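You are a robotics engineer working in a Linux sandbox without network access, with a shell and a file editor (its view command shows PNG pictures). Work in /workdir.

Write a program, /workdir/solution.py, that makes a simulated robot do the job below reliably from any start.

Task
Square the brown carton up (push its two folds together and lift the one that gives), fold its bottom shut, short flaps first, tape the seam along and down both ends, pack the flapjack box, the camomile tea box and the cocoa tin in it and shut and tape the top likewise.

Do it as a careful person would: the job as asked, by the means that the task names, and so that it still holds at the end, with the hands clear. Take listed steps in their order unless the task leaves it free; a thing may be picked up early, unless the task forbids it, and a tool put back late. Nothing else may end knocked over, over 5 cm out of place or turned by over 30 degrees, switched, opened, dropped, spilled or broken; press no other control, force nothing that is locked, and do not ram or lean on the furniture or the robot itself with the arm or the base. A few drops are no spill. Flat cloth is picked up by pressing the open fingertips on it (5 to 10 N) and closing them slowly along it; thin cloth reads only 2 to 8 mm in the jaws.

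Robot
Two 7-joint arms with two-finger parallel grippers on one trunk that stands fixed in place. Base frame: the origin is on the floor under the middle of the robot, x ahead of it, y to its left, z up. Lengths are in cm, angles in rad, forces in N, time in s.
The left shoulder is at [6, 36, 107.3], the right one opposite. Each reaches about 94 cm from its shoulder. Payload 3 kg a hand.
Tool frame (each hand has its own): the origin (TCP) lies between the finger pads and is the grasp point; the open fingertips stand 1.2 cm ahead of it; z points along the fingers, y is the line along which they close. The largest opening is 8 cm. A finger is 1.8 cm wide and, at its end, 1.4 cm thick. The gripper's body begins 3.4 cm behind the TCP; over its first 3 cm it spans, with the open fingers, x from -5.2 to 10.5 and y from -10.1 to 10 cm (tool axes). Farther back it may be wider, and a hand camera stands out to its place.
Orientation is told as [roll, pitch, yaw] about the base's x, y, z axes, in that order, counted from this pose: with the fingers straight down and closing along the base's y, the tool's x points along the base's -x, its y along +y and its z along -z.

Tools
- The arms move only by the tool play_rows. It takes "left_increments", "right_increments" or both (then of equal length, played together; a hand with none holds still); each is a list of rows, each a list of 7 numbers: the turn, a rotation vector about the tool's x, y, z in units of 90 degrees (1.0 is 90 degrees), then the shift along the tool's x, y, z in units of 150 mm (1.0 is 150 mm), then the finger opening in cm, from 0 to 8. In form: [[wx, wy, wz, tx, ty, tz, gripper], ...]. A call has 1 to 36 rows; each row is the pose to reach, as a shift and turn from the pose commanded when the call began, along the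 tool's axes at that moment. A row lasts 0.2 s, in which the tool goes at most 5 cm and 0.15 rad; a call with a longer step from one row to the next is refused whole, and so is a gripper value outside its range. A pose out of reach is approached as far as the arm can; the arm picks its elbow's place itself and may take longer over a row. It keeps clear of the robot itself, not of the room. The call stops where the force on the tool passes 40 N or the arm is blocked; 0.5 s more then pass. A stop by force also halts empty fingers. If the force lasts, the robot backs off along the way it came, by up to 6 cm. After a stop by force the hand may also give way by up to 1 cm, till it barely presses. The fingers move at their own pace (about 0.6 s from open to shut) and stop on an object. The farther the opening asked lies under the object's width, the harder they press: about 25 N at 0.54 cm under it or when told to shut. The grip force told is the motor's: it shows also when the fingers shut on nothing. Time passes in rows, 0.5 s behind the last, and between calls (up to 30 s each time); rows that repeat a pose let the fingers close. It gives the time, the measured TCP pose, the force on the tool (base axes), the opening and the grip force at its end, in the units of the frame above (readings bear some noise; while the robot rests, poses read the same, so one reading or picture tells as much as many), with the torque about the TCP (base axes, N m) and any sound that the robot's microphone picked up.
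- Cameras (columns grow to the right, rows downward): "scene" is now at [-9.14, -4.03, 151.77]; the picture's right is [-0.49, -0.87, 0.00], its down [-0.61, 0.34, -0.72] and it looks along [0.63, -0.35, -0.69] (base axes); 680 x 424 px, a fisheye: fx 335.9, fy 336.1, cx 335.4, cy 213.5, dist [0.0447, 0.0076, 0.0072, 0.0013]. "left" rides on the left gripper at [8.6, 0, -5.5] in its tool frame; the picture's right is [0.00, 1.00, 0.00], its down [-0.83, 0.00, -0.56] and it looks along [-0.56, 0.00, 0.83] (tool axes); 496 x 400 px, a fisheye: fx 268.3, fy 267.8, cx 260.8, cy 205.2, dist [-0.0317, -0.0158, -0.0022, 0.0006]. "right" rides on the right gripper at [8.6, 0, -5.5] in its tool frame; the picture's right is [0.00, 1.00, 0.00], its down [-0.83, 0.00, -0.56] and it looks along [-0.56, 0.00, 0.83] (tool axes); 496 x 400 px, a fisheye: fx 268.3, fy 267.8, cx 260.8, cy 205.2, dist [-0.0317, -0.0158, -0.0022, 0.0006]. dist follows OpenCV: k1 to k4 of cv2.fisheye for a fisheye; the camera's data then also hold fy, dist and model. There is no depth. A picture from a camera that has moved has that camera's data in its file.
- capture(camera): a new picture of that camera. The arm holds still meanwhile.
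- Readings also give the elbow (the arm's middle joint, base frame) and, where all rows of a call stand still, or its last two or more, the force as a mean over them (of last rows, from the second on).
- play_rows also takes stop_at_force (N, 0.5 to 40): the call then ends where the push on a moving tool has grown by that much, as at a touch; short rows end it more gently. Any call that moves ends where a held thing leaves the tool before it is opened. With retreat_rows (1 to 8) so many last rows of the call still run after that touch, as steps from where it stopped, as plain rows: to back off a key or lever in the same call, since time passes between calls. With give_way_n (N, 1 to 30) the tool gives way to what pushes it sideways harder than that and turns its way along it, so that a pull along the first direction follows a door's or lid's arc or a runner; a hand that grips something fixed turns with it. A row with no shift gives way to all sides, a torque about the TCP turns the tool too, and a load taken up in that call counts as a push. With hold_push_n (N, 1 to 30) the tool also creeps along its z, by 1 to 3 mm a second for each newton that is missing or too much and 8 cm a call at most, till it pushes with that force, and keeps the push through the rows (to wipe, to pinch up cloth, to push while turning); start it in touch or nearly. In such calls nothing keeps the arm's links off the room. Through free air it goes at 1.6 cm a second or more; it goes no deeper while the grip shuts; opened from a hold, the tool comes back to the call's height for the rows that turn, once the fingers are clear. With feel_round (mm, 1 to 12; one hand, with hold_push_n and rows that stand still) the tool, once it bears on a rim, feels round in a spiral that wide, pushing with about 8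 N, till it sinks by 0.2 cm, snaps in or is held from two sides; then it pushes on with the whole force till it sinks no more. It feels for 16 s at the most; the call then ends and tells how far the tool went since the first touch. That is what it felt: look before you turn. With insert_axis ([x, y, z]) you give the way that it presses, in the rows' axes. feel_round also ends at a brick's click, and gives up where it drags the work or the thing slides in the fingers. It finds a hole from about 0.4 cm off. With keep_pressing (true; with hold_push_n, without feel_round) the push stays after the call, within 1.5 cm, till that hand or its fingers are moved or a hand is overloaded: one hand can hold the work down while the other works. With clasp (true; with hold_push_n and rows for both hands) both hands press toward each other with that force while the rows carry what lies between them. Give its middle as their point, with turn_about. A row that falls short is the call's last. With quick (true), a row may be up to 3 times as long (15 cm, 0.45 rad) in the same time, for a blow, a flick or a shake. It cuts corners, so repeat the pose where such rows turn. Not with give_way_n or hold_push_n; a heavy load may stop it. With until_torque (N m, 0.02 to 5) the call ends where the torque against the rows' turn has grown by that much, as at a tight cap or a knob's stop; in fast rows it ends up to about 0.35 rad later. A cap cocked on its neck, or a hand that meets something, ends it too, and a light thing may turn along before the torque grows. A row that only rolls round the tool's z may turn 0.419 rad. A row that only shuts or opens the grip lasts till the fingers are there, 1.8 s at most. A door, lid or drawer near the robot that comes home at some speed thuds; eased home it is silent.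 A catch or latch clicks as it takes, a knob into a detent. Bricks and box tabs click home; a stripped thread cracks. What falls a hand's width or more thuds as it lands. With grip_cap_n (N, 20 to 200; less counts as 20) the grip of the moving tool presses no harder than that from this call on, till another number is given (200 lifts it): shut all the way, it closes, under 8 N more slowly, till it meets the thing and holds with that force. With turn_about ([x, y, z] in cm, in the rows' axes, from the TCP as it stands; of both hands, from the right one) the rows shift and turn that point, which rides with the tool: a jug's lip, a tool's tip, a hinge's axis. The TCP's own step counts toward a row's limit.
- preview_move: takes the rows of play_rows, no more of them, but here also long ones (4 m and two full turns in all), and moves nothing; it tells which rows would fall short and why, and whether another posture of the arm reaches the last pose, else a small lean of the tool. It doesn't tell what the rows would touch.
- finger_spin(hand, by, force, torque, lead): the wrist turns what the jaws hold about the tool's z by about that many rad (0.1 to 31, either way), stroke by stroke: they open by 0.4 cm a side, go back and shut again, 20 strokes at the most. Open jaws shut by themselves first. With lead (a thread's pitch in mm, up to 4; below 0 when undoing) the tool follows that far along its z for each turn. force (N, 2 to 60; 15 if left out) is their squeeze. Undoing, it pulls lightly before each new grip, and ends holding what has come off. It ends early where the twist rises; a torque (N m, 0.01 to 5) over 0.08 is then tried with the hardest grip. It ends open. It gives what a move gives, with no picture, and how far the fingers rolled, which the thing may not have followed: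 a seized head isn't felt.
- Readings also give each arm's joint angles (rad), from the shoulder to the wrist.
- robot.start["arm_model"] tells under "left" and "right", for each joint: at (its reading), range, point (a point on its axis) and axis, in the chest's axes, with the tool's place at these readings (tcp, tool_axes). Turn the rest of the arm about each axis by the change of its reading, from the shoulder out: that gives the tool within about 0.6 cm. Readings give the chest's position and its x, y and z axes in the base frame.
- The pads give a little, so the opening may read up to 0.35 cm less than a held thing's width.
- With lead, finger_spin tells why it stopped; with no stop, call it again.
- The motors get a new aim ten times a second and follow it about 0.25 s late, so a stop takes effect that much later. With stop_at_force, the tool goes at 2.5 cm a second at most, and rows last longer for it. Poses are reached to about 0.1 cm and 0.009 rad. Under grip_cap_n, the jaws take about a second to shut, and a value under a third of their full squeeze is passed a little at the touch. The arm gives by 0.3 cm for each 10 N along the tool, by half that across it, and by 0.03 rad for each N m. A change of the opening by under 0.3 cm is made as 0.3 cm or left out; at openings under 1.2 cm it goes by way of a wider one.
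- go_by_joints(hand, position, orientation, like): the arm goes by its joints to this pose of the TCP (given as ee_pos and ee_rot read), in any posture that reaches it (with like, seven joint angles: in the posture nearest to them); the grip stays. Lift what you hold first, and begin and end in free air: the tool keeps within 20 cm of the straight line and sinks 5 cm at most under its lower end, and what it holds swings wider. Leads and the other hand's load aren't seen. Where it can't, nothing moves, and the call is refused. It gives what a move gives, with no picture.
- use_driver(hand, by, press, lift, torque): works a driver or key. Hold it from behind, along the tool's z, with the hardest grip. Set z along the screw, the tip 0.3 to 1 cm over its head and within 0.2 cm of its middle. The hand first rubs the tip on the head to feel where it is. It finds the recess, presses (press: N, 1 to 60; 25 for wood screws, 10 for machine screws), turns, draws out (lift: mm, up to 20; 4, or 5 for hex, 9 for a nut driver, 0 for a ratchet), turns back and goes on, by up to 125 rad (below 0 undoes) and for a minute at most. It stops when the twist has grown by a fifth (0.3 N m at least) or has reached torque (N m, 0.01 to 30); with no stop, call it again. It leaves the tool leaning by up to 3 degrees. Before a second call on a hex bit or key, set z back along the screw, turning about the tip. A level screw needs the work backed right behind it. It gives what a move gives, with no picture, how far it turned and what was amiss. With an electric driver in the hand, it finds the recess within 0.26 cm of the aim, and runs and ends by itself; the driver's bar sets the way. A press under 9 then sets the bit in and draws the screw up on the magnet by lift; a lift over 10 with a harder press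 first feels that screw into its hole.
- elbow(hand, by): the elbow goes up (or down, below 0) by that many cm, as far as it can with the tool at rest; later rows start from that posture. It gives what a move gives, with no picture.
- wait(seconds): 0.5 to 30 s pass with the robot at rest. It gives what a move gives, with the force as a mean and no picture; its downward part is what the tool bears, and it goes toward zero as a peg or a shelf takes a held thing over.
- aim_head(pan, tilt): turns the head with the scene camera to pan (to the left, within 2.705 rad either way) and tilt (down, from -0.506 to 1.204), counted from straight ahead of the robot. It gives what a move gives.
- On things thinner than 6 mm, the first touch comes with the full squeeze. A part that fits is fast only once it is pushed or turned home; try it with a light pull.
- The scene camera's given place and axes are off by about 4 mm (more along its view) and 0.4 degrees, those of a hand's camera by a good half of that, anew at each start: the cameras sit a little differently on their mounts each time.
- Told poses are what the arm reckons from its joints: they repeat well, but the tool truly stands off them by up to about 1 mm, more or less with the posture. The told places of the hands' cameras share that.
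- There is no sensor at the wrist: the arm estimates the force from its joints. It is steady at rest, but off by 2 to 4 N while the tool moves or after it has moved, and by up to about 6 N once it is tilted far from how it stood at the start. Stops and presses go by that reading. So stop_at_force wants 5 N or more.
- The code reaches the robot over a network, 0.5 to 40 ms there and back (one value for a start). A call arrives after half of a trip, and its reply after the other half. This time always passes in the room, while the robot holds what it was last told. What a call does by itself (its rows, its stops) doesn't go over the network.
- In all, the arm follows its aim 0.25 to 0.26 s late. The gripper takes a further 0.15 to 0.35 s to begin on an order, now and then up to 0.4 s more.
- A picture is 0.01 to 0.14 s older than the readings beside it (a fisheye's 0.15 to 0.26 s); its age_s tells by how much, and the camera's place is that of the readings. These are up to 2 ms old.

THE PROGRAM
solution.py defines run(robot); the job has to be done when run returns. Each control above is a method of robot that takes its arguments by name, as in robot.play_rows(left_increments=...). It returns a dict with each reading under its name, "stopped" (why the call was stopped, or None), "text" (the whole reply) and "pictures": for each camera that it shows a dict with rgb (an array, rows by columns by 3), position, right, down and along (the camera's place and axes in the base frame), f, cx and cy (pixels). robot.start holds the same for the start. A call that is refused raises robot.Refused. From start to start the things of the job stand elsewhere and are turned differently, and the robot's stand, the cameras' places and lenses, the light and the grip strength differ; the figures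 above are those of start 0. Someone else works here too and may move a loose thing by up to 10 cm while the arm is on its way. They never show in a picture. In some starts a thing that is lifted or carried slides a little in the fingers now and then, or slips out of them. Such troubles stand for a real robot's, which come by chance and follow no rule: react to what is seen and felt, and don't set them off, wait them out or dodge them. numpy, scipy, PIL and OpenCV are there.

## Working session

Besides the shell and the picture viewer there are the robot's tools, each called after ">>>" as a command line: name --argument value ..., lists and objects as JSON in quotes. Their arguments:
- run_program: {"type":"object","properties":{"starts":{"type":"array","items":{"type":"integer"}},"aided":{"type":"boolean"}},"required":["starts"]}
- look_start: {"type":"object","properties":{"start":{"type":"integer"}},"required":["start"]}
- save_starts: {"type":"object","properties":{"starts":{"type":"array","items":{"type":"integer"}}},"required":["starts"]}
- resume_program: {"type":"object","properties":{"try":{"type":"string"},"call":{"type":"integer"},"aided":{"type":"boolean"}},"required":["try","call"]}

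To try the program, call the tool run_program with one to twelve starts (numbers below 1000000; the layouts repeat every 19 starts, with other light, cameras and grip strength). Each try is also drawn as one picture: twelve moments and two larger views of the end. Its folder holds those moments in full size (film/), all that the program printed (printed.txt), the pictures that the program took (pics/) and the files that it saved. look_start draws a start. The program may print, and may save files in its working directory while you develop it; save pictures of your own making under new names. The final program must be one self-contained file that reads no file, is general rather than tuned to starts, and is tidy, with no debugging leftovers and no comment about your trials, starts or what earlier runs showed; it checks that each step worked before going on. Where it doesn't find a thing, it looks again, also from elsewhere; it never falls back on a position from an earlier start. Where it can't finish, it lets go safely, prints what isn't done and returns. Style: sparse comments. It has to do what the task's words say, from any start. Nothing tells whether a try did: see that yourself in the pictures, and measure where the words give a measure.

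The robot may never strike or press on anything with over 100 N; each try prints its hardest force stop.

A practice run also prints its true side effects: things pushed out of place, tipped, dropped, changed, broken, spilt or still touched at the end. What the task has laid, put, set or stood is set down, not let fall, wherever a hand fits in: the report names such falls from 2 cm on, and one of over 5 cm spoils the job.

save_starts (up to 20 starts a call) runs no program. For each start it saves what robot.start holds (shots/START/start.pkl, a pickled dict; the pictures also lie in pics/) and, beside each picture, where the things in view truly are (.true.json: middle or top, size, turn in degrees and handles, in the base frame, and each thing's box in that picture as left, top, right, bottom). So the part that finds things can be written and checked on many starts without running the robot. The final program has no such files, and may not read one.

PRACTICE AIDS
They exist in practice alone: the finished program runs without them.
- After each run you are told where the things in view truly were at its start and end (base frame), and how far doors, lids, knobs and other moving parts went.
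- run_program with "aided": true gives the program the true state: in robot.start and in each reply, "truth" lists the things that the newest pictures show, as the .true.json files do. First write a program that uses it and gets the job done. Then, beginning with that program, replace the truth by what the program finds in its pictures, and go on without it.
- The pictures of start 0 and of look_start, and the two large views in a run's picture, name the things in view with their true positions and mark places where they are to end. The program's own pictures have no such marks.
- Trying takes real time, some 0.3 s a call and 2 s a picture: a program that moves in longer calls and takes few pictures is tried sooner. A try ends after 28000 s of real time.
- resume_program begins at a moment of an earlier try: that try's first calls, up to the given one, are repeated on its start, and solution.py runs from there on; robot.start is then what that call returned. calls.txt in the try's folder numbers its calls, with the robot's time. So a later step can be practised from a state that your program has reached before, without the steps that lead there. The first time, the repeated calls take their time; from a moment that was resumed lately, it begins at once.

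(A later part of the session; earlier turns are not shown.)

```bash
cd /workdir && sed -n 1,480p src/d_job.py
```

```text
LOOK_SIDE = {'left': 110, 'right': -70}
LOOK_JOINTS = {'left': (0.2, -0.2, 0.1, 2.3, 0.5, 0.8, -1.2), 'right': (-0.1, 0.35, 0.25, 1.6, 0.35, 1.3, -1.9)}
GUN_JOINTS = (-0.25, 0.7, 0, 1.6, 0, 0.9, 0)
REST_JOINTS = (0, 0, 0, 2, 0, 1.1, 0)
EDGE_JOINTS = (0, 0.55, 0.3, 1.6, 0.6, 1.3, -2.1)
FLIP_JOINTS = (-0.45, 0.7, 0.55, 2.35, 2.1, 1.2, -3.1)
SURVEY = {'left': Pose(V(58, 12, 113), down(0), 8.0), 'right': Pose(V(58, -42, 113), down(0), 8.0)}
LOOKOUTS = [('left', SURVEY['left']), ('right', SURVEY['right']),
            ('left', Pose(V(72, 22, 110), down(-80), 8.0)), ('right', Pose(V(72, -24, 110), down(80), 8.0)),
            ('left', Pose(V(56, 36, 110), down(0), 8.0))]
ASIDE = {'left': Pose(V(56, 26, 106), down(-30), 8.0), 'right': Pose(V(56, -42, 108), down(0), 8.0)}
SEAM_YAW = -28
GUN_READY = Gun(V(66, -44, TABLE), -100)
GUN_HEIGHT, GUN_PITCH, ROLLER = 2.9, 14, V(-18.2, -3.6, 0)
FAR_END = {BOTTOM_UP: ((-5, -70), (-3.5, -74), (-2, -78), (-0.1, -82)),
           UPRIGHT: ((-4.5, -65), (-3.6, -68), (-2.4, -72), (-1, -77), (-0.1, -80))}
# The short wall's angle; the push; the left tool's tilt, height and shift; the right tool's tilt, radius and shift.
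SQUARING = V((6, 1.1, 9, 0.43, 0, 15, 15, 0), (13, 1.0, 9, 0.43, 0, 15, 15, 0), (20, 0.9, 9, 0.43, 0, 15, 15, 0),
             (30, 0.7, 15, 0.65, 0, 15, 15, 0), (45, 0.5, 28, 1.1, 0.2, 15, 14.8, 0.2),
             (60, 0.3, 40, 1.45, 0.3, 15, 14.6, 0.3), (75, 0.2, 47, 1.7, 0, 20, 14.4, 0.35),
             (85, 0.1, 56, 2.8, 0, 20, 14.3, 0.35), (92, 0.1, 61, 3.4, -0.3, 20, 14.2, 0.35))
# The hand's pitch, its offset along the thing, and its offset from the seam.
PACKING = {TIN: (22, 0.0, 1.3), TEA: (17, 1.3, 1.3), FLAPJACK: (10, 0.0, 0.0)}
PACKING_DEPTH = 0.3


def hand_points(pose):
    half = pose.gap / 2
    points = [(0.9, half, 1.2), (-0.9, half, 1.2), (0.9, half + 1.4, 1.2), (-0.9, half + 1.4, 1.2),
              (0, half + 2.6, -2.4), (1.8, 10.1, -3.4), (-1.8, 10.1, -3.4), (1.8, 5, -3.4), (-1.8, 5, -3.4),
              (-5.2, 1.7, -4.2), (10.3, 1.3, -5), (7.7, 1.3, -4.5), (4, 4, -12), (-4, 4, -12)]
    points = np.array(points)
    return pose.p + np.vstack([points, points * V(1, -1, 1)]) @ pose.R.T


def clearance(hand, pose, blocks):
    points, wrist = hand_points(pose), wrist_at(hand, pose)
    gaps = [min(b.distance(points).min(), b.distance(wrist) - 7) for b in blocks]
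    return min(gaps + [points[:, 2].min() - TABLE + 0.5])


def can_take(hand, pose):
    middle = MIDDLE_YAW[hand]
    return spare_reach(hand, pose) > 1 and abs(wrap(yaw_of(pose.R), middle) - middle) < 140


def edge_press(angle):
    """How far to press on a flap's edge so that it follows the fingertip."""
    return np.interp(angle, (0, 8, 20, 40, 55, 82), (0.4, 0.5, 0.5, 0.35, 0.25, 0.1))


def gun_pose(roller, across, lean):
    """The hand's pose for a place of the gun's roller; at lean 0 the gun hangs straight down."""
    R = rot(across, -lean) @ frame(across, Z)
    return Pose(roller - R @ ROLLER, R @ rot(Y, GUN_PITCH))


def roller_at(pose):
    return pose.p + pose.R @ rot(Y, -GUN_PITCH) @ ROLLER


def gun_raised(gun, angle):
    """The hand's pose with the gun's tail raised and its nose still on the table."""
    co, si = cs(angle)
    return Pose(gun.point(0, 0, 19.4 * si + GUN_HEIGHT * co + (0.3 if angle else 0)),
                down(gun.yaw, angle + GUN_PITCH))


class Job:
    def __init__(self, robot):
        self.robot, self.arms, self.eyes = robot, Arms(robot), Eyes()
        self.items, self.inside, self.tints, self.lookouts = {}, {}, {}, list(LOOKOUTS)
        self.front = self.left_edge = self.carton = self.gun = self.gun_home = self.work = None

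    # Looking

    def go(self, high=104, **poses):
        """Rises, goes across and comes down."""
        ways = {}
        for hand, pose in poses.items():
            now = self.arms.aim[hand]
            ways[hand] = [now.at(max(now.p[2], high)), pose.at(max(pose.p[2], high)), pose]
        self.arms.travel(**ways)

    def look_pose(self, hand, around):
        side = toward(LOOK_SIDE[hand])
        return Pose(at_height(around + side * 20, 108.6), leaning(side, 25), 8.0)

    def stand_back(self, hands=HANDS):
        poses = {h: self.look_pose(h, self.work) for h in hands}
        self.go(**poses)
        for h in hands:
            if np.abs(self.arms.joints(h) - LOOK_JOINTS[h]).max() > 0.6:
                self.arms.repose(h, poses[h], LOOK_JOINTS[h])

    def view(self, camera):
        view = View(self.arms.picture(camera), self.arms, self.tints.get(camera))
        self.tints.setdefault(camera, view.tint)
        return view

    def search(self, what, recognise, hands=HANDS):
        for hand, pose in self.lookouts:
            if hand in hands:
                self.go(**{hand: pose})
                found = recognise(self.view(hand))
                if found:
                    return found
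        raise Trouble(f'the {what} is not to be seen')

    def see_carton(self, *stances, hands=HANDS):
        self.stand_back(hands)
        self.views = [self.view(h) for h in hands]
        self.carton = self.eyes.carton(self.views, self.carton, stances) or self.search(
            'carton', lambda view: self.eyes.carton([*self.views, view], self.carton, stances, 2), hands)
        return self.carton

    def survey(self):
        self.robot.aim_head(pan=-0.15, tilt=0.72)
        self.go(**SURVEY)
        views = [self.view(h) for h in HANDS]
        self.front, self.left_edge = self.eyes.table_edges(views)
        self.work = V(max(self.front + 9.5, 62), -3, TABLE)
        self.carton = self.eyes.flat_carton(views) or self.search('carton', lambda v: self.eyes.flat_carton([v]))
        self.gun = self.eyes.gun(views[1]) or self.search('tape gun', self.eyes.gun)
        for name in SIZES:
            self.items[name] = self.eyes.item(views[0], name) or self.find_item(name)

    # The things to pack

    def find_item(self, name):
        self.items[name] = self.search(name, lambda view: self.eyes.item(view, name))
        return self.items[name]

    def see_item(self, name):
        self.items[name] = self.eyes.item(self.view('left'), name) or self.find_item(name)
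        return self.items[name]

    def obstacles(self, name):
        others = [item for other, item in self.items.items() if other != name]
        return others + (self.carton.blocks() if self.carton.stance != LYING else [])

    def plan_hold(self, item, grips, depth):
        """The best hold on an item among (pitch, offset toward the camera), or None."""
        gap = min(8.0, item.size[1] + 2.6)
        holds = []
        for yaw in range(-180, 180, 30) if item.round else (item.yaw, item.yaw + 180):
            for pitch, offset in grips:
                if abs(offset) > item.size[0] / 2 - 2:
                    continue
                spot = item.place - toward(yaw) * offset + Z * (item.size[2] - depth)
                pose = Pose(spot, down(yaw, pitch), gap)
                room = clearance('left', pose, self.obstacles(item.name))
                cost = abs(pitch) / 15 + abs(offset) / 2 + abs(wrap(yaw + 70)) / 150 - min(room, 2)
                cost += np.linalg.norm(turn_between(pose.R, self.arms.aim['left'].R)) / 6
                if room > 0.4 and can_take('left', pose):
                    holds.append((-cost, pose))
        return best(holds)[1] if holds else None

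    def take(self, name, grips, depth, high):
        """Grips an item after a last look from just above it; gives None if no hold suits."""
        for _ in range(5):
            before = self.items[name]
            plan = self.plan_hold(before, grips, depth)
            if not plan:
                return None
            self.go(high, left=plan + Z * 9)
            item = self.see_item(name)
            plan = self.plan_hold(item, grips, depth)
            if plan and apart(item.place, before.place) < 2.5 and abs(wrap(item.yaw - before.yaw, 0, 180)) < 20:
                now = self.arms.aim['left']
                above = apart(plan.p, now.p) < 5 and np.linalg.norm(turn_between(plan.R, now.R)) < 0.6
                self.go(TABLE if above else high, left=plan + Z * 5)
                self.arms.approach('left', plan)
                self.arms.grip('left', item.size[1], 0.9, force=20)
                return plan
            self.lookouts.append(self.lookouts.pop(0))
        raise Trouble(f'the {name} does not stay put')

    def rake(self, name, high):
        """Draws an item that no hold reaches toward the arm, with the fingertips on its top."""
        for again in (True, False):
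            item = self.items[name]
            way = unit(at_height(SHOULDER['left'] - item.place, 0))
            if self.carton.stance != LYING and apart(item.place, self.carton.place) < 25:
                way = unit(item.place - self.carton.place)
            ends = [item.place + toward(item.yaw) * k * (item.size[0] / 2 - 2.5) for k in (0, 0.5, -0.5, 1, -1)]
            poses = [tip_at(p + Z * item.size[2], leaning(way, 38), 0.9, 1.0) for p in ends]
            pose = next((p for p in poses if spare_reach('left', p) > 0), None)
            pose = pose or max(poses, key=lambda p: spare_reach('left', p))
            if again:
                self.go(high, left=pose + Z * 8 + way * 3)
                self.see_item(name)
        self.go(pose.p[2] + 6, left=pose + Z * 1.2)
        self.arms.move('left', pose - Z * 0.25, step=0.3)
        self.arms.move('left', pose - Z * 0.25 + way * 9, step=1.2)
        self.items[name] = replace(self.items[name], place=self.items[name].place + way * 8)
        self.arms.travel(left=[pose + way * 9 + Z * 10])
        self.see_item(name)

    def slots(self):
        return [V(max(self.front + 7, 56) + 9.5 * k, min(self.left_edge - 8.5, 33), TABLE) for k in range(3)]

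    def park(self, name, high):
        grips = [(pitch, offset) for pitch in (0, -12, -25, 20) for offset in (0, 3, -3)]
        for _ in range(3):
            hold = self.take(name, grips, 1.5, high)
            if hold:
                break
            self.rake(name, high)
        require(hold, f'the {name} is out of reach')
        self.set_aside(name, hold)

    def set_down(self, goal, gap):
        """Lowers what the left hand holds till it rests, and lets go."""
        rests = self.arms.touch('left', goal, 14, 0.3) or self.arms.touch('left', goal - Z * 1.2, 6)
        require(rests, 'nothing bears the load')
        self.arms.release('left', gap)

    def set_aside(self, name, hold):
        item, others = self.items[name], self.obstacles(name)
        spread = np.linspace(-7, 7, 8)[:, None] * Y
        slot = min(self.slots(), key=lambda s: apart(s, item.place) + 100 * sum(
            b.distance(s + spread).min() < 5 for b in others))
        turn = rot(Z, -90 - yaw_of(hold.R))
        goal = Pose(slot + turn @ (hold.p - item.place) + Z * 0.1, turn @ hold.R)
        route = np.linspace(item.place, slot, 12)
        lift = Z * max([3.5] + [b.size[2] + 1.5 for b in others if b.distance(route).min() < 8])
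        shut = hold.opened(0.0)
        self.arms.play({'left': self.arms.unwound('left', [shut + lift, goal + lift])}, step=3)
        self.set_down(goal, hold.gap)
        self.items[name] = replace(item, place=slot, yaw=90)
        self.arms.travel(left=[goal + Z * 9])

    def clear_table(self):
        """Sets the three things down in a row at the left, out of the carton's way."""
        self.go(right=ASIDE['right'])
        for _ in range(9):
            waiting = [item for item in self.items.values() if min(apart(item.place, s) for s in self.slots()) > 2]
            if not waiting:
                return
            item = min(waiting, key=lambda i: -i.place[1] + 50 * (not self.plan_hold(i, [(0, 0), (-25, 0)], 1.5)))
            try:
                self.park(item.name, 88)
            except Trouble as trouble:
                self.recover(trouble)
                self.find_item(item.name)
        raise Trouble('the table is not clear')

    # Squaring the carton up

    def see_flat(self):
        middle = self.carton.place + self.carton.along * 7.5
        self.go(90, left=ASIDE['left'], right=Pose(at_height(middle - X * 6, 106), down(0), 8.0))
        self.carton = (self.eyes.flat_carton([self.view('right')]) or
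                       self.search('carton', lambda view: self.eyes.flat_carton([view])))
        return self.carton

    def slide_flat(self):
        """Slides the flat carton to where both hands reach its folds."""
        gun_side = max(self.gun.point(7.6, 2.5)[1] + 5.4, self.gun.point(-11)[1], self.gun.point(19)[1])
        goal = Carton(LYING, V(66, np.clip(gun_side + 33, -10, -5), TABLE), -94)

        def pressing(flat, along, height, swing=90, pitch=0):
            return tip_at(flat.place + flat.along * along + Z * height, down(flat.yaw + swing, pitch),
                          0.9 if pitch else 0, 3.0)

        for _ in range(6):
            flat = self.see_flat()
            if apart(flat.place, goal.place) < 2.5 and abs(flat.yaw - goal.yaw) < 3.5:
                return flat
            reach = next((k for k in (21, 18, 15) if (flat.place + flat.along * k)[0] > self.front + 3), 12)
            spots, end = {'left': (-6, 0.55, -36 - (flat.yaw + goal.yaw) / 2, -18), 'right': (reach, 0.9)}, goal
            if spare_reach('left', pressing(flat, *spots['left'])) < 2:
                middle = flat.place + flat.along * 7.5
                shift = V(min(0, 65 - middle[0]), goal.place[1] - 7.5 - middle[1], 0)
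                ends = [replace(flat, place=flat.place + shift + V(-0.3, 1, 0) * k) for k in range(12)]
                end = next((e for e in ends if spare_reach('left', pressing(e, *spots['left'])) > 4), ends[-1])
                spots = {'right': (7.5, 0.9)}
            stages = [replace(flat, place=flat.place + (end.place - flat.place) * k,
                              yaw=flat.yaw + (end.yaw - flat.yaw) * k) for k in np.linspace(0, 1, 9)]
            ways = {h: [pressing(stage, *spot) for stage in stages] for h, spot in spots.items()}
            self.go(90, **{h: w[0] + Z * 1.5 for h, w in ways.items()})
            self.arms.play({h: w[:1] for h, w in ways.items()}, step=0.4)
            self.arms.play(ways, step=1.5, turn=0.06)
            self.arms.play({h: [w[-1] + Z * 3] for h, w in ways.items()})
            self.carton = end
        raise Trouble('the flat carton does not slide into place')

    def push_folds(self, tube):
        """Pushes the two folds together and follows the one that rises."""
        A, c, a = self.arms, tube.place, tube.along
        left_fold, hinge = c - a * HALF_LENGTH, c + a * HALF_LENGTH + Z * BOARD

        def squeezing(angle, slack=0.0):
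            push, tilt, height, shift, right_tilt, radius, right_shift = (
                np.interp(angle, SQUARING[:, 0], column) for column in SQUARING.T[1:])
            co, si = cs(angle)
            return (tip_at(left_fold + a * (push + shift - slack) + Z * height, leaning(-a, tilt, False), 0.9, 4.0),
                    tip_at(hinge + a * (radius * co + right_shift - push + slack) + Z * (radius * si - 0.15 * co),
                           leaning(a, right_tilt, False), 0.9, 4.0))

        first = tube.skew if tube.skew > 8 else 2
        left, right = squeezing(first, 2.2)
        self.go(94, left=left + Z * 2, right=right + Z * 2)
        A.both([left], [right], step=0.5)
        self.carton = replace(tube, skew=30)
        A.both(*zip(squeezing(first)), step=0.3)
        require(A.force('left') @ a - A.force('right') @ a < -8 or first > 8, 'the fingers missed the folds')
        for angle in SQUARING[SQUARING[:, 0] > first, 0]:
            A.both(*zip(squeezing(angle)), step=min(1.0, angle / 15), turn=0.06)
        A.move('left', A.aim['left'] - a * 3 + Z * 5)

    def fold_first_flap(self, tube):
        """Holds the open tube down and folds a short bottom flap in, which keeps it square."""
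        A, c, a, b = self.arms, tube.place, tube.along, tube.across
        press = tip_at(c - a * 7 + Z * 15.35, down(heading(b)), gap=6.0)
        A.travel(left=[A.aim['left'].at(96) - a * 5, press + Z * 4 - a * 5, press + Z * 1.2])
        A.move('left', press - Z * 0.6, step=0.4)
        require(A.force('left')[2] > 7, 'the carton did not open')
        A.move('right', A.aim['right'] + Z * 3 + a * 3, step=1)

        def pushing(angle, radius, swing):
            co, si = cs(angle)
            fingers = b * cs(swing)[1] - a * cs(swing)[0]
            stand_off = BOARD + 1.4 * abs(cs(angle - swing)[1])
            point = c + a * 10.65 - b * 5.2 + Z * 10 - (b * co + a * si) * radius + (a * co - b * si) * stand_off
            return tip_at(point, frame(fingers, Z))

        start = pushing(-15, 5.5, 0)
        A.travel(right=[A.aim['right'].at(96) + a * 10, start + Z * 10 + a * 4, start])
        stroke = [pushing(*w) for w in ((10, 5.5, 0), (30, 5.5, 5), (50, 5.5, 10), (70, 5, 18), (90, 4.5, 25))]
        A.move('right', *stroke, pushing(96, 4.2, 30), step=1.0)
        A.move('left', press + Z * 3, step=0.6)
        A.move('right', *stroke[::-1], start + a * 6, step=1.5)
        self.carton = replace(tube, skew=87)

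    def stand_up(self, tube):
        """Pinches a corner of the upper bottom flap and tips the tube onto its top flaps."""
        A = self.arms
        lying = np.column_stack([tube.along, tube.across, Z])
        standing = np.column_stack([-Y, -Z, X])
        co, si = cs(tube.skew)
        middle = tube.place + tube.along * 7.5 * co + Z * (7.5 * si + 0.2)
        corner, fingers = V(8.5 + 7.5 * co, -11.5, 7.5 * si + BOARD), frame(V(-1, 1, 0), V(-1, -1, 0))
        pinch = Pose(middle + lying @ corner, lying @ fingers, 4.0)
        self.go(left=ASIDE['left'].at(110))
        self.go(right=Pose(pinch.p + tube.along * 12 + Z * 8, down(-90, 45), 4.0))
        A.travel(right=[Pose(pinch.p + tube.along * 10 - tube.across * 3, frame(-tube.along, Z)),
                        pinch - pinch.R[:, 2] * 6])
        A.move('right', pinch, step=1)
        A.grip('right', BOARD, 0.2)
        goal, ways = V(66, -10, TABLE), []
        for share in np.linspace(0, 1, 10):
            R = blend(np.eye(3), standing @ lying.T, share) @ lying
            height = 13.05 * abs(R[2, 1]) + 7.7 * abs(R[2, 2]) + 1.0 + 1.5 * share
            ways.append(Pose(at_height(middle + (goal - middle) * share, TABLE + height) + R @ corner, R @ fingers))
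        self.carton = Carton(BOTTOM_UP, goal, -90)
        A.move('right', *ways, step=2, turn=0.09)
        A.touch('right', ways[-1] - Z * 2.5, 12, 0.3)
        A.release('right', 4.0)
        A.travel(right=[A.aim['right'] - ways[-1].R[:, 2] * 7])

    def square_up(self):
        for _ in range(6):
            tube = self.slide_flat() if self.carton.skew < 8 else self.see_carton(LYING, BOTTOM_UP)
            if tube.stance == BOTTOM_UP:
                return
            if tube.skew > 72:
                self.stand_up(tube)
            else:
                self.push_folds(tube)
                self.fold_first_flap(tube)
        raise Trouble('the carton does not stand')

    def bring_to_place(self, box):
        """Turns and slides the open carton by a long flap to where both arms can work on it."""
        A = self.arms
        for _ in range(4):
            turn = wrap(SEAM_YAW - box.yaw)
            if apart(box.place, self.work) < 1.8 and abs(turn) < 3.5:
                return box
            angle = box.flaps['right']
            pinch = Pose(box.flap_point('right', angle, FLAP - 1.2, BOARD / 2),
                         rot(box.along, -angle * (abs(angle) > 5)) @ down(box.yaw), 4.0)
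            self.go(left=ASIDE['left'].at(110))
            self.go(106, right=pinch - pinch.R[:, 2] * 4)
            A.move('right', pinch, step=1.5)
            A.grip('right', BOARD, 0.2)
            ways = [Pose(box.place + (self.work - box.place) * k + rot(Z, turn * k) @ (pinch.p - box.place),
                         rot(Z, turn * k) @ pinch.R) for k in np.linspace(0, 1, 7)]
            self.carton = replace(box, place=self.work, yaw=SEAM_YAW)
            A.move('right', *[w + Z * 0.3 for w in ways], ways[-1], step=2, turn=0.1)
            A.release('right', 4.0)
            A.travel(right=[ways[-1] + Z * 6])
            box = self.see_carton(box.stance)
        raise Trouble('the carton does not stay in its place')

    # Folding

    def fold_short_flap(self, box, side):
        """Starts the flap by its edge, then bends it well in, since it springs back."""
        hand = 'right' if side == 'far' else 'left'
        out, beside = box.outward(side), box.outward(hand)
        R = leaning(beside, -8)

        def by_edge(angle, press):
            return tip_at(box.flap_point(side, angle, FLAP, 0.25) + beside * 3.3 - Z * press, R, -0.9)

        def by_face(angle, press):
            corner = 1.4 * np.clip((90 - angle) / 5, -1, 1)
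            spot = box.flap_point(side, angle, 4.5 + corner) + out * corner
            return tip_at(spot + beside * 3.3 - Z * press, R, -0.9)

        rest, high = box.flaps[side], box.rim + 13
        self.go(**{OTHER[hand]: ASIDE[OTHER[hand]].at(110)})
        if rest < 25:
            self.go(high, **{hand: by_edge(rest, -1.2)})
            self.arms.move(hand, *[by_edge(a, edge_press(a)) for a in np.linspace(rest, 92, 12)], step=0.6)
            back = ((75, 0), (55, 0), (40, -0.3), (30, -1))
            self.arms.move(hand, *[by_edge(*w) for w in back], by_face(30, -0.5), step=1.5)
        else:
            self.go(high, **{hand: by_face(min(rest, 50) - 8, -1)})
        self.arms.move(hand, *[by_face(a, 0.15) for a in (45, 55, 70, 85, 95, 108, 122)], step=0.7)
        self.arms.move(hand, *[by_face(a, 0) for a in (105, 95, 85, 70, 55)], by_face(55, -9), step=1.5)

    def bend_out(self, box, angle):
        """Bends both long flaps outward at once, so that the carton stays where it is."""
        def bending(side, angle):
            return tip_at(box.flap_point(side, angle, 6, 0), leaning(box.outward(side), 8), 0.9, 6.0)

        first = {h: np.clip(1.4 * box.flaps[h] + 5, 10, 26) for h in HANDS}
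        self.go(**{h: bending(h, first[h]) + Z * 3 for h in HANDS})
        self.arms.play({h: [bending(h, a) for a in np.linspace(first[h], angle, 7)] for h in HANDS}, step=0.8)
        self.arms.play({h: [bending(h, min(angle + k, 8)) for k in (20, 40, 60)] for h in HANDS}, step=1.0)
        return self.see_carton(box.stance)

    def fold_short_flaps(self, box):
        waiting = ['far', 'near']
        for _ in range(5):
            if max(box.long_flaps) > (4 if box.stance == UPRIGHT else 11):
                box = self.bring_to_place(self.bend_out(box, -38))
            self.fold_short_flap(box, waiting.pop(0))
            box = self.see_carton(box.stance)
            waiting = waiting or [side for side in ('far', 'near') if box.flaps[side] < 47]
            if not waiting:
                return box
        raise Trouble('a short flap does not stay folded')

    def seam_hold(self, box, press, gap=2.5):
        spot = at_height(box.place - box.along * 7.5, box.rim + BOARD - press)
        return tip_at(spot, down(box.yaw, -40), 0.9, gap)

    def press_seam(self, box):
        for press in (0.65, 0.9, 1.15):
            self.arms.move('left', self.seam_hold(box, press), step=0.3)
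            if self.arms.force('left')[2] > 22:
                break
        require(self.arms.force('left')[2] > 10, 'the long flaps are not held')

    def fold_long_flaps(self, box):
        """Folds both long flaps over the short ones by their edges; the left hand then holds the seam shut."""
        A, s, t = self.arms, box.along, box.across

        def right_at(angle, press, radius=FLAP):
            spot = box.flap_point('right', angle, radius) + s * 7 - Z * press
            return tip_at(spot, leaning(-t, 30), 0.9 * np.clip((angle - 65) / 10, 0, 1))

        def left_at(angle, press):
            return tip_at(box.flap_point('left', angle, FLAP, 0.25) - s * 7.5 - Z * press, down(box.yaw, -40), 0.9)

        def press_edge(hand, pose_at, last):
            first = box.flaps[hand]
            self.go(box.rim + 13, **{hand: pose_at(first, -1.2)})
            A.move(hand, pose_at(first, 0.4), step=0.4)
            A.move(hand, *[pose_at(a, edge_press(a)) for a in np.linspace(first, max(first, last), 8)], step=0.5)

        if box.flaps['right'] < 30:
            shorts = tip_at(at_height(box.place + t * 3.2, box.rim - 2.5), down(box.yaw - 90), gap=8.0)
            self.go(box.rim + 13, left=shorts + Z * 8)
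            A.move('left', shorts + Z * 2.5, step=1)
```

```bash
cd /workdir && sed -n 481,940p src/d_job.py; cat src/e_run.py
```

```text
            A.move('left', shorts, step=0.5)
            press_edge('right', right_at, 42)
            A.move('left', shorts + Z * 4, step=0.7)
            A.travel(left=[shorts + Z * 13, shorts + Z * 15 + t * 9 - s * 4])
        else:
            press_edge('right', right_at, 42)
        A.move('right', *[right_at(max(a, box.flaps['right']), 0.3) for a in (54, 65)], step=0.6)
        press_edge('left', left_at, 55)
        A.move('right', right_at(77, 0.3, 6.4), right_at(90, 0.3, 5.4), step=0.6)
        A.move('left', left_at(70, 0.15), left_at(82, 0.1), self.seam_hold(box, 0.1, 0.0), step=0.6)
        A.move('left', self.seam_hold(box, 0.1))
        self.press_seam(box)
        A.move('right', A.aim['right'] + Z * 3, A.aim['right'] + Z * 12 - t * 12, step=2)

    # The tape gun

    def awkward(self, gun):
        """Whether the gun stands on edge, or its tail lies too near the carton or out of reach."""
        hold = self.tail_hold(gun, GUN_READY)[0]
        return (gun.on_edge or clearance('right', hold, self.carton.blocks()) < 1.5 or
                hold.p[0] > 86 or spare_reach('right', hold) < 0)

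    def see_gun(self, pose):
        """Looks at the gun from above a pose, or failing that from afar."""
        gun = None
        if pose:
            hover = pose.opened(8.0) + Z * 14
            self.go(100, right=ASIDE['right'].at(104))
            self.arms.repose('right', hover.at(100), GUN_JOINTS)
            self.arms.travel(right=[hover])
            gun = self.eyes.gun(self.view('right'))
        self.gun = gun or self.search('tape gun', self.eyes.gun, ['right'])
        return self.gun

    def plan_poke(self, start, end):
        """The easiest way for the right fingertips from one point to another, as (ease, first pose, last pose)."""
        carton, gun = self.carton.blocks(), self.gun.blocks()

        def plan(R):
            first, last = tip_at(start, R), tip_at(end, R)
            room = min(clearance('right', first, carton), clearance('right', last, carton),
                       clearance('right', first, gun) + 1, spare_reach('right', first + Z * 4),
                       spare_reach('right', last), 2)
            return min(room, 6 * room) - abs(wrap(yaw_of(R) - 20)) / 200 - R[2, 2], first, last

        return best(plan(rot(toward(side + 90), tilt) @ down(yaw)) for side in (-175, -140, -105, -70)
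                    for tilt in (0, 15, 30, 42) for yaw in range(-75, 166, 15))

    def hover(self, pose):
        require(spare_reach('right', pose) > -1, 'the tape gun is out of reach')
        self.go(100, right=pose + Z * 4 - pose.R[:, 2] * 10)
        self.arms.travel(2, right=[pose + Z * 4, pose + Z * 1.5])

    def rake_gun(self):
        """Draws a flat gun toward open table with the fingertips on its plate or handle."""
        A, gun = self.arms, self.gun
        spots = [gun.point(k, 1, 5.5) for k in (7.6, 3, 11)] if gun.tilt else [gun.point(k, 0, 4.6) for k in (-2, -8)]
        stroke = at_height(GUN_READY.point(0) + X * 4 - spots[0], 0)
        stroke = unit(stroke) * np.clip(np.linalg.norm(stroke), 6, 22)
        plans = [self.plan_poke(spot, spot + stroke) for spot in spots]
        first = (plans[0] if plans[0][0] > 0 else best(plans))[1]
        self.hover(first)
        require(A.touch('right', first - Z * 1.8), 'the fingers missed the tape gun')
        press = A.aim['right'] - Z * 0.4
        self.gun = replace(gun, place=gun.place + stroke)
        A.move('right', press, press + stroke, step=1.2)
        A.travel(right=[A.aim['right'] + Z * 10])

    def topple_gun(self):
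        """Tips a gun that stands on edge toward open table, or pushes it on if there is no room for that."""
        top = self.gun.point(7.6, 0, 10.9)
        onward = unit(at_height(GUN_READY.point(0, 4) - top, 0))

        def plan(angle):
            way, broadside = toward(self.gun.yaw + angle), abs(cs(angle)[1])
            ease, first, last = self.plan_poke(top - way * (8.5 - 3 * broadside) - Z * 2.8, top + way * 4)
            return ease + 4 * broadside + 1.5 * way @ onward, first, last

        _, first, last = best(map(plan, range(0, 360, 30)))
        self.hover(first)
        self.arms.approach('right', first)
        self.gun = None
        self.arms.move('right', last, step=0.8)
        self.arms.travel(right=[last + Z * 10])

    def tail_hold(self, gun, goal):
        turn = np.clip(wrap(goal.yaw - gun.yaw), -135, 135)
        yaws = [wrap(gun.yaw + k, MIDDLE_YAW['right']) for k in (0, 180)]
        yaw = min(yaws, key=lambda y: max(abs(y - 45), abs(y + turn - 45), 150))
        return Pose(gun.point(-6, 0, GUN_HEIGHT), down(yaw, -10 if yaw == yaws[0] else 10), 6.0), turn

    def drag_gun(self, goal):
        A, gun = self.arms, self.gun
        hold, turn = self.tail_hold(gun, goal)
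        self.go(88, right=hold + Z * 5)
        A.approach('right', hold)
        A.grip('right', 2.25, 0.4)
        ways = []
        for share in np.linspace(0, 1, 9)[1:]:
            self.gun = replace(gun, place=gun.place + (goal.place - gun.place) * share, yaw=gun.yaw + turn * share)
            ways.append(Pose(self.gun.point(-6, 0, GUN_HEIGHT), rot(Z, turn * share) @ hold.R))
        A.move('right', *ways, step=2, turn=0.1)
        A.release('right', 6.0)
        A.travel(right=[ways[-1] + Z * 8])

    def flip_gun(self):
        """Lets the gun swing down from its tail, turns it about its length and lays it down again."""
        A, gun = self.arms, self.gun

        def raised(angle, spin, lift=0.0):
            co, si = cs(angle)
            return Pose(gun.point(19.4 - 28.7 * co, 0, 28.7 * si + 2.6 * co + lift),
                        down(gun.yaw, -30) @ rot(Z, -spin))

        hold = raised(0, 0).opened(5.0)
        A.travel(right=[hold + Z * 5])
        A.approach('right', hold)
        A.grip('right', 2.25, 0.4, force=20)
        A.move('right', *[raised(a, 0) for a in range(10, 61, 10)], raised(60, 0, 4), step=2.5)
        A.move('right', *[raised(60, spin, 4) for spin in (60, 120, 180)])
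        A.move('right', *[raised(a, 180) for a in range(60, -1, -10)], step=2)
        A.release('right', 5.0)
        self.gun = Gun(gun.place, gun.yaw)
        A.travel(right=[A.aim['right'] + Z * 10])

    def bring_gun(self, goal):
        for _ in range(14):
            gun = self.gun or self.see_gun(None)
            ready = gun.lies_at(GUN_READY)
            pose = gun_raised(gun, 0) if ready else self.tail_hold(gun, goal)[0]
            gun = self.see_gun(None if self.awkward(gun) else pose)
            self.gun_home = self.gun_home or gun
            target = GUN_READY if gun.tilt else goal
            if gun.on_edge:
                self.topple_gun()
            elif self.awkward(gun):
                self.rake_gun()
            elif not gun.lies_at(target):
                self.drag_gun(target)
            elif ready and gun.tilt:
                self.flip_gun()
            elif ready or target is self.gun_home:
                return gun
        raise Trouble('the tape gun does not come to its place')

    def take_gun(self):
        A, gun = self.arms, self.bring_gun(GUN_READY)
        hold = gun_raised(gun, 0).opened(6.0)
        A.travel(right=[hold + Z * 4])
        A.approach('right', hold)
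        A.grip('right', 2.25, 0.4)
        self.gun = None
        A.move('right', *[gun_raised(gun, a) for a in (5, 15, 25, 35, 45, 55)], step=2, turn=0.1)

    def lay_gun_down(self, headroom):
        """Takes the gun away over the carton, so that it stays above the table, and lays it down nose first."""
        A, box = self.arms, self.carton
        s, t, roller = box.along, box.across, roller_at(A.aim['right'])
        ways = [gun_raised(GUN_READY, a) for a in (55, 45, 35, 25, 15, 5, 0)]
        if (roller - box.place) @ t > -11:
            tail = A.aim['right'].R @ rot(Y, -GUN_PITCH) @ X
            lean = np.clip(np.degrees(np.arctan2(-tail @ s, tail @ Z)), -50, 36)
            clear, high = roller + s * np.clip((roller - box.place) @ s, -2, 2), box.rim + headroom
            A.move('right', gun_pose(clear, t, lean), gun_pose(at_height(clear, high), t, lean / 4),
                   gun_pose(at_height(box.place + s * 4 - t * 15, high), t, 0), step=3)
        A.move('right', ways[0] + Z * 2, ways[0], step=3, turn=0.1)
        A.move('right', *ways[1:], step=2, turn=0.1)
        A.release('right', 6.0)
        self.gun = GUN_READY
        A.travel(right=[ways[-1] + Z * 12])

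    def fetch_gun(self, stance):
        """Brings the gun to the far end while the left hand goes on holding the seam."""
        A, hold = self.arms, self.arms.aim['left']
        for _ in range(6):
            box = self.see_carton(stance, hands=['right'])
            require(box.taped or box.flaps['right'] > 62, 'the long flaps are not shut')
            try:
                self.take_gun()
                s, t = box.along, box.across
                end = at_height(box.place + s * 15, box.rim - 0.8)
                A.move('right', gun_pose(at_height(end - t * 22, TABLE + 9), t, 0), gun_pose(end - t * 13, t, -30),
                       step=3, turn=0.1)
                require(self.eyes.gun_sits_well(self.view('right'), A.measured('right')), 'the tape gun has slid')
                A.move('right', gun_pose(end, t, -30), step=3)
                return box
            except Trouble as trouble:
                self.recover(trouble, ['right'])
                A.move('left', hold)
        raise Trouble('the tape gun cannot be held')

    def run_tape(self, box):
        """Rolls tape up the far end, along the seam and down the near end, and cuts it."""
        A, s, t = self.arms, box.along, box.across
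        top = at_height(box.place, box.rim + 0.22)

        def pose(along, height, lean):
            return gun_pose(top + s * along + Z * height, t, lean)

        def roll(*ways, step=0.5, turn=0.06):
            """Gives whether tape was heard to come off the roll."""
            A.move('right', *[pose(*w) for w in ways], step=step, turn=turn)
            lag = roller_at(A.measured('right')) - roller_at(A.aim['right'])
            require(abs(lag @ s) < 0.9, 'the roller is stuck')
            return A.heard('rip')

        def feel(axis, *way):
            """Finds a face with the roller; the arm's giving under a light press confirms the touch."""
            deepest, gives = pose(*way), 0.0
            require(A.touch('right', deepest, 5, 0.1), 'the roller missed the carton')
            while gives < 0.2:
                require((A.aim['right'].p - deepest.p) @ axis > -0.4, 'the roller missed the carton')
                A.move('right', A.aim['right'] - axis * 0.35)
                gives = (A.measured('right').p - A.aim['right'].p) @ axis
            return (roller_at(A.aim['right']) - top) @ axis + gives - 0.3

        climb = FAR_END[box.stance]
        roll((14, *climb[0]), step=2, turn=0.12)
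        A.sync('right')
        wall = feel(s, 10.6, *climb[0])
        require(wall < 13.5, 'the tape gun has slid')
        runs = [roll((wall, height, lean)) for height, lean in climb]
        roll(*[(wall - 0.85 + 0.95 * cs(a)[0], 1.05 * cs(a)[1], lean) for a, lean in ((30, -58), (60, -28), (90, 0))])
        roll((wall - 1.45, 1.5, 2), (wall - 2.2, 2.0, 2))
        level = feel(Z, wall - 2.2, -0.6, 2)
        runs += [roll((along, level, 2)) for along in (wall - 2.2, 7.5, 3)]
        require(any(runs), 'no tape comes off the gun')

        # The tape holds the flaps now, so the left hand makes way and holds the carton by its edge.
        edges = [tip_at(top + t * 6.3 - s * swing / 10, leaning(toward(box.yaw + 90 + swing), 48), 0.9, 4.0)
                 for swing in (0, 8, 16, 24)]
        edge = next((e for e in edges if spare_reach('left', e) > 5), edges[-1])
        A.move('left', A.aim['left'] + Z * 3, A.aim['left'] + Z * 11 - s * 3 + t * 7, step=1.5)
        with suppress(self.robot.Refused):
            A.repose('left', edge + Z * 10 + t * 3 - s * 3, EDGE_JOINTS)
        A.travel(left=[edge + Z * 5 + t * 3 - s * 3, edge + Z * 0.6])
        A.move('left', edge - Z * 0.95, step=0.3)
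        roll((-4, level, 2), step=0.8)
        roll((-10.5, level, 2), step=0.8)
        roll((-12.3, level + 0.15, 2))
        roll((-13.5, level + 0.15, 20), (-13.9, -1.1, 82), step=1, turn=0.12)
        wall = -feel(-s, -10.8, -1.1, 82)
        roll((wall, -1.1, 82), (wall, -4.8, 82))
        for lean in (60, 45, 38, 32, 26):
            if not A.heard('snap'):
                roll((wall, -4.8, lean))
        roll((wall - 2, -4.8, 36), step=1, turn=0.12)
        A.both([edge + Z * 8 + t * 3 - s * 3], [pose(wall - 2, 3, 10)], step=2)

    def hold_shut(self, box):
        if max(box.long_flaps) < 25 and min(box.flaps['far'], box.flaps['near']) < 47:
            box = self.fold_short_flaps(self.bring_to_place(box))
        if box.flaps['right'] < 25:
            box = self.bring_to_place(box)
        require(apart(box.place, self.work) < 15 and abs(box.yaw - SEAM_YAW) < 30, 'the carton is too far out of place')
        if not box.shut:
            return self.fold_long_flaps(box)
        self.go(box.rim + 13, left=self.seam_hold(box, -4))
        self.press_seam(box)

    def sealed(self, box):
        """Checks the tape, looking more squarely at the ends where in doubt."""
        for hand, swing in (('right', -20), ('left', 160)):
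            if box.shut and self.eyes.untaped(self.views, box):
                side = toward(box.yaw + swing)
                self.go(**{hand: within_reach(hand, Pose(at_height(box.place + side * 18, box.rim + 12),
                                                         leaning(side, 0), 8.0))})
                self.views.append(self.view(hand))
        return box.shut and not self.eyes.untaped(self.views, box)

    def seal(self, stance):
        for _ in range(4):
            if not self.gun:
                self.bring_gun(GUN_READY)
            box = self.see_carton(stance)
            if self.sealed(box):
                return
            self.hold_shut(box)
            self.run_tape(self.fetch_gun(stance))
            self.lay_gun_down(3.5)
        raise Trouble('the tape does not hold')

    # Turning over and packing

    def turn_over(self):
        """Clasps the carton between the hands and rolls it end over end."""
        A, box = self.arms, self.see_carton(*{BOTTOM_UP, self.carton.stance})
        if box.stance == UPRIGHT:
            return

        def clasp(angle, stand_off, lift=0.0):
            co, si = cs(angle)
            share = angle / 180
            t = toward(box.yaw + (SEAM_YAW - box.yaw) * share + 90)
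            height = max(11.5 * co, -7.35 * co) + 11.35 * si + lift
            middle = box.place + (self.work - box.place) * share + Z * height
            pivot = leaning(rot(Z, 12 * (1 - share) * (box.yaw < SEAM_YAW - 4)) @ t, 60)
            return (tip_at(middle + t * (7.85 + stand_off), pivot, -0.9),
                    tip_at(middle - t * (7.85 + stand_off), frame(t, -Z) @ rot(Z, angle), gap=8.0))

        def play(*states, **options):
            pairs = [clasp(*state) for state in states]
            A.both([p[0] for p in pairs], [p[1] for p in pairs], **options)

        left, right = clasp(0, 2.5)
        self.go(right=ASIDE['right'])
        A.repose('right', right - box.across * 10 + Z * 14, FLIP_JOINTS)
        A.travel(left=[left + Z * 12, left], right=[right + Z * 2 - box.across * 2, right], step=3)
        play((0, 0.5), (0, -0.35), step=0.5)
        require(A.force('left') @ box.across > 3 and A.force('right') @ box.across < -3, 'the carton is not clasped')
        self.carton = Carton(UPRIGHT, self.work, SEAM_YAW)
        play(*[(angle, -0.35, 0.8) for angle in range(0, 181, 5)])
        play((180, -0.35), step=0.4)
        play((180, 3), step=1)
        left, right = clasp(180, 6)
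        A.travel(left=[left + Z * 22], right=[right + Z * 22 - self.carton.across * 6])
        A.repose('right', self.look_pose('right', self.work), LOOK_JOINTS['right'])

    def spread_flaps(self):
        """Bends the long top flaps out of the way."""
        box = self.see_carton(UPRIGHT)
        if min(box.long_flaps) > -25:
            box = self.bring_to_place(box)
        box = self.bend_out(box, -110)
        require(max(box.long_flaps) < -40, 'the top flaps are not spread')

    def raise_flaps(self):
        """Pushes the spread flaps nearly upright again, from both sides at once."""
        pushes = dict.fromkeys(HANDS, 8)
        for _ in range(5):
            box = self.see_carton(UPRIGHT)
            if min(box.long_flaps) > -18:
                return

            def pushing(side, angle):
                spot = box.flap_point(side, angle, FLAP) - Z * 1.2 if angle < 0 else box.flap_point(side, angle, 6.3)
                return tip_at(spot, leaning(box.outward(side), max(angle, 0)), -0.9)

            pushes = {h: pushes[h] + 7 * (box.flaps[h] <= -18) for h in HANDS}
            self.go(box.rim + 13, **{h: pushing(h, box.flaps[h]) + box.outward(h) * 2 for h in HANDS})
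            strokes = {h: [pushing(h, a) for a in np.linspace(box.flaps[h], pushes[h], 10)] for h in HANDS}
            self.arms.play(strokes, step=0.8)
            self.arms.play({h: [pushing(h, -25) + box.outward(h) * 2] for h in HANDS}, step=1.5)
        raise Trouble('the top flaps do not come up')

    def put_in(self, name):
        A, box = self.arms, self.see_carton(UPRIGHT)
        s, t = box.along, box.across
        self.go(right=ASIDE['right'])
        pitch, offset, aside = PACKING[name]
        hold = self.take(name, [(pitch, offset)], PACKING_DEPTH, 99)
        if not hold:
            self.park(name, 99)
            hold = self.take(name, [(pitch, offset)], PACKING_DEPTH, 99)
        require(hold, f'the {name} cannot be taken')
        width, height = self.items[name].size[1], self.items[name].size[2] - PACKING_DEPTH
        R, middle = down(box.yaw - 90, pitch), box.place + t * aside
        under = [i.place[2] + i.size[2] for i in self.inside.values() if i.distance(middle) < 2.6]
        goal = Pose(at_height(middle + s * 0.3, max(under + [TABLE + 0.5]) + height), R, 0.0)
        ways = [hold.opened(0.0) + Z * 2, (goal + t * 24).at(90), (goal + t * 20).at(97), goal.at(97)]
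        A.play({'left': A.unwound('left', ways)})
        A.sync('left')

        # The hand is nearly as long as the carton, so it has to lean to reach an end.
        def leant(angle, lift=0.0):
            co, si = cs(angle)
            spot = middle - s * 4.3 * (angle / 35) ** 1.5 + Z * (0.9 + height * co + width / 2 * si + lift)
            return Pose(spot, rot(t, angle) @ R)

        if name == TIN or name == TEA and under:
            A.move('left', goal.at(91), leant(0, 1.5 + 5.6 * bool(under)), step=1.5)
            A.move('left', *[leant(a, 0.8 + (35 - a) / 4 * bool(under)) for a in (12, 24, 35)], leant(35),
                   step=0.6, turn=0.08)
            A.release('left')
            A.move('left', leant(35, 3), leant(18, 3.5), leant(0, 4), step=1, turn=0.1)
        else:
            A.move('left', goal.at(91), goal + Z * 1.5, step=1.5)
            self.set_down(goal, width + 1.2)
        A.move('left', A.aim['left'].at(101), step=2)

    def look_inside(self, name):
        box = self.carton
        self.go(102, left=Pose(at_height(box.place + box.across * 1.3, 102), down(box.yaw - 90, 10), 8.0))
        return self.eyes.packed(self.view('left'), name, box)

    def pack(self):
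        for name in PACKING:
            for _ in range(6):
                if name in self.inside:
                    break
                try:
                    self.put_in(name)
                except Trouble as trouble:
                    self.recover(trouble)
                packed = self.look_inside(name)
                if packed:
                    self.inside[name] = packed
                    del self.items[name]
                else:
                    self.find_item(name)
            require(name in self.inside, f'the {name} is not in the carton')

    def put_gun_back(self):
        self.go(left=ASIDE['left'])
        self.bring_gun(self.gun_home)
        self.go(**ASIDE)

    def recover(self, trouble, hands=HANDS):
        """Puts down what is held, opens the hands and backs them off."""
        print('Trouble:', trouble)
        A = self.arms
        A.sync(*hands)

        def unload():
            if 'right' in hands and A.held['right'] and not self.gun:
                self.lay_gun_down(9)

        def lower():
            for h in hands:
                if A.held[h]:
                    A.touch(h, A.aim[h].at(TABLE + 1.5), 6, 0.3)

        def let_go():
            A.held.update(dict.fromkeys(hands, 0.0))
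            A.play({h: [A.aim[h].opened(min(8.0, A.width(h) + 1.5))] for h in hands})

        def back_off():
            A.play({h: [A.aim[h] - A.aim[h].R[:, 2] * 2 + Z * 3] for h in hands if A.aim[h].p[2] < 104}, step=1.5)
            A.play({h: [within_reach(h, A.aim[h].at(max(A.aim[h].p[2], 90)))] for h in hands}, step=2)

        def straighten():
            for h in hands:
                if A.aim[h].R[2, 2] > -0.6 or A.joints(h)[5] < 0:
                    with suppress(Trouble):
                        A.travel(**{h: [A.aim[h].at(max(A.aim[h].p[2], 106))]})
                    A.repose(h, ASIDE[h].at(110), REST_JOINTS)

        for action in (unload, lower, let_go, back_off, straighten):
            with suppress(Trouble, self.robot.Refused):
                action()

    def attempt(self, step):
        for _ in range(6):
            try:
                step()
                return True
            except Exception as trouble:
                self.recover(trouble)
        return False

    def steps(self):
        return [('look round', self.survey), ('clear the table', self.clear_table),
                ('square the carton up', self.square_up),
                ('shut and tape the bottom', lambda: self.seal(BOTTOM_UP)),
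                ('turn the carton over', self.turn_over), ('open its top', self.spread_flaps),
                ('pack the three things', self.pack), ('raise the top flaps', self.raise_flaps),
                ('shut and tape the top', lambda: self.seal(UPRIGHT)),
                ('put the tape gun back', self.put_gun_back)]


def run(robot):
    job = Job(robot)
    steps = job.steps()
    while steps and job.attempt(steps[0][1]):
        steps.pop(0)
    if not steps:
        print('The carton is packed and taped.')
        return
    print('Not done:', '; '.join(name for name, _ in steps))
    if job.gun_home and len(steps) > 1:
        job.attempt(job.put_gun_back)
    job.attempt(lambda: job.go(**ASIDE))
```

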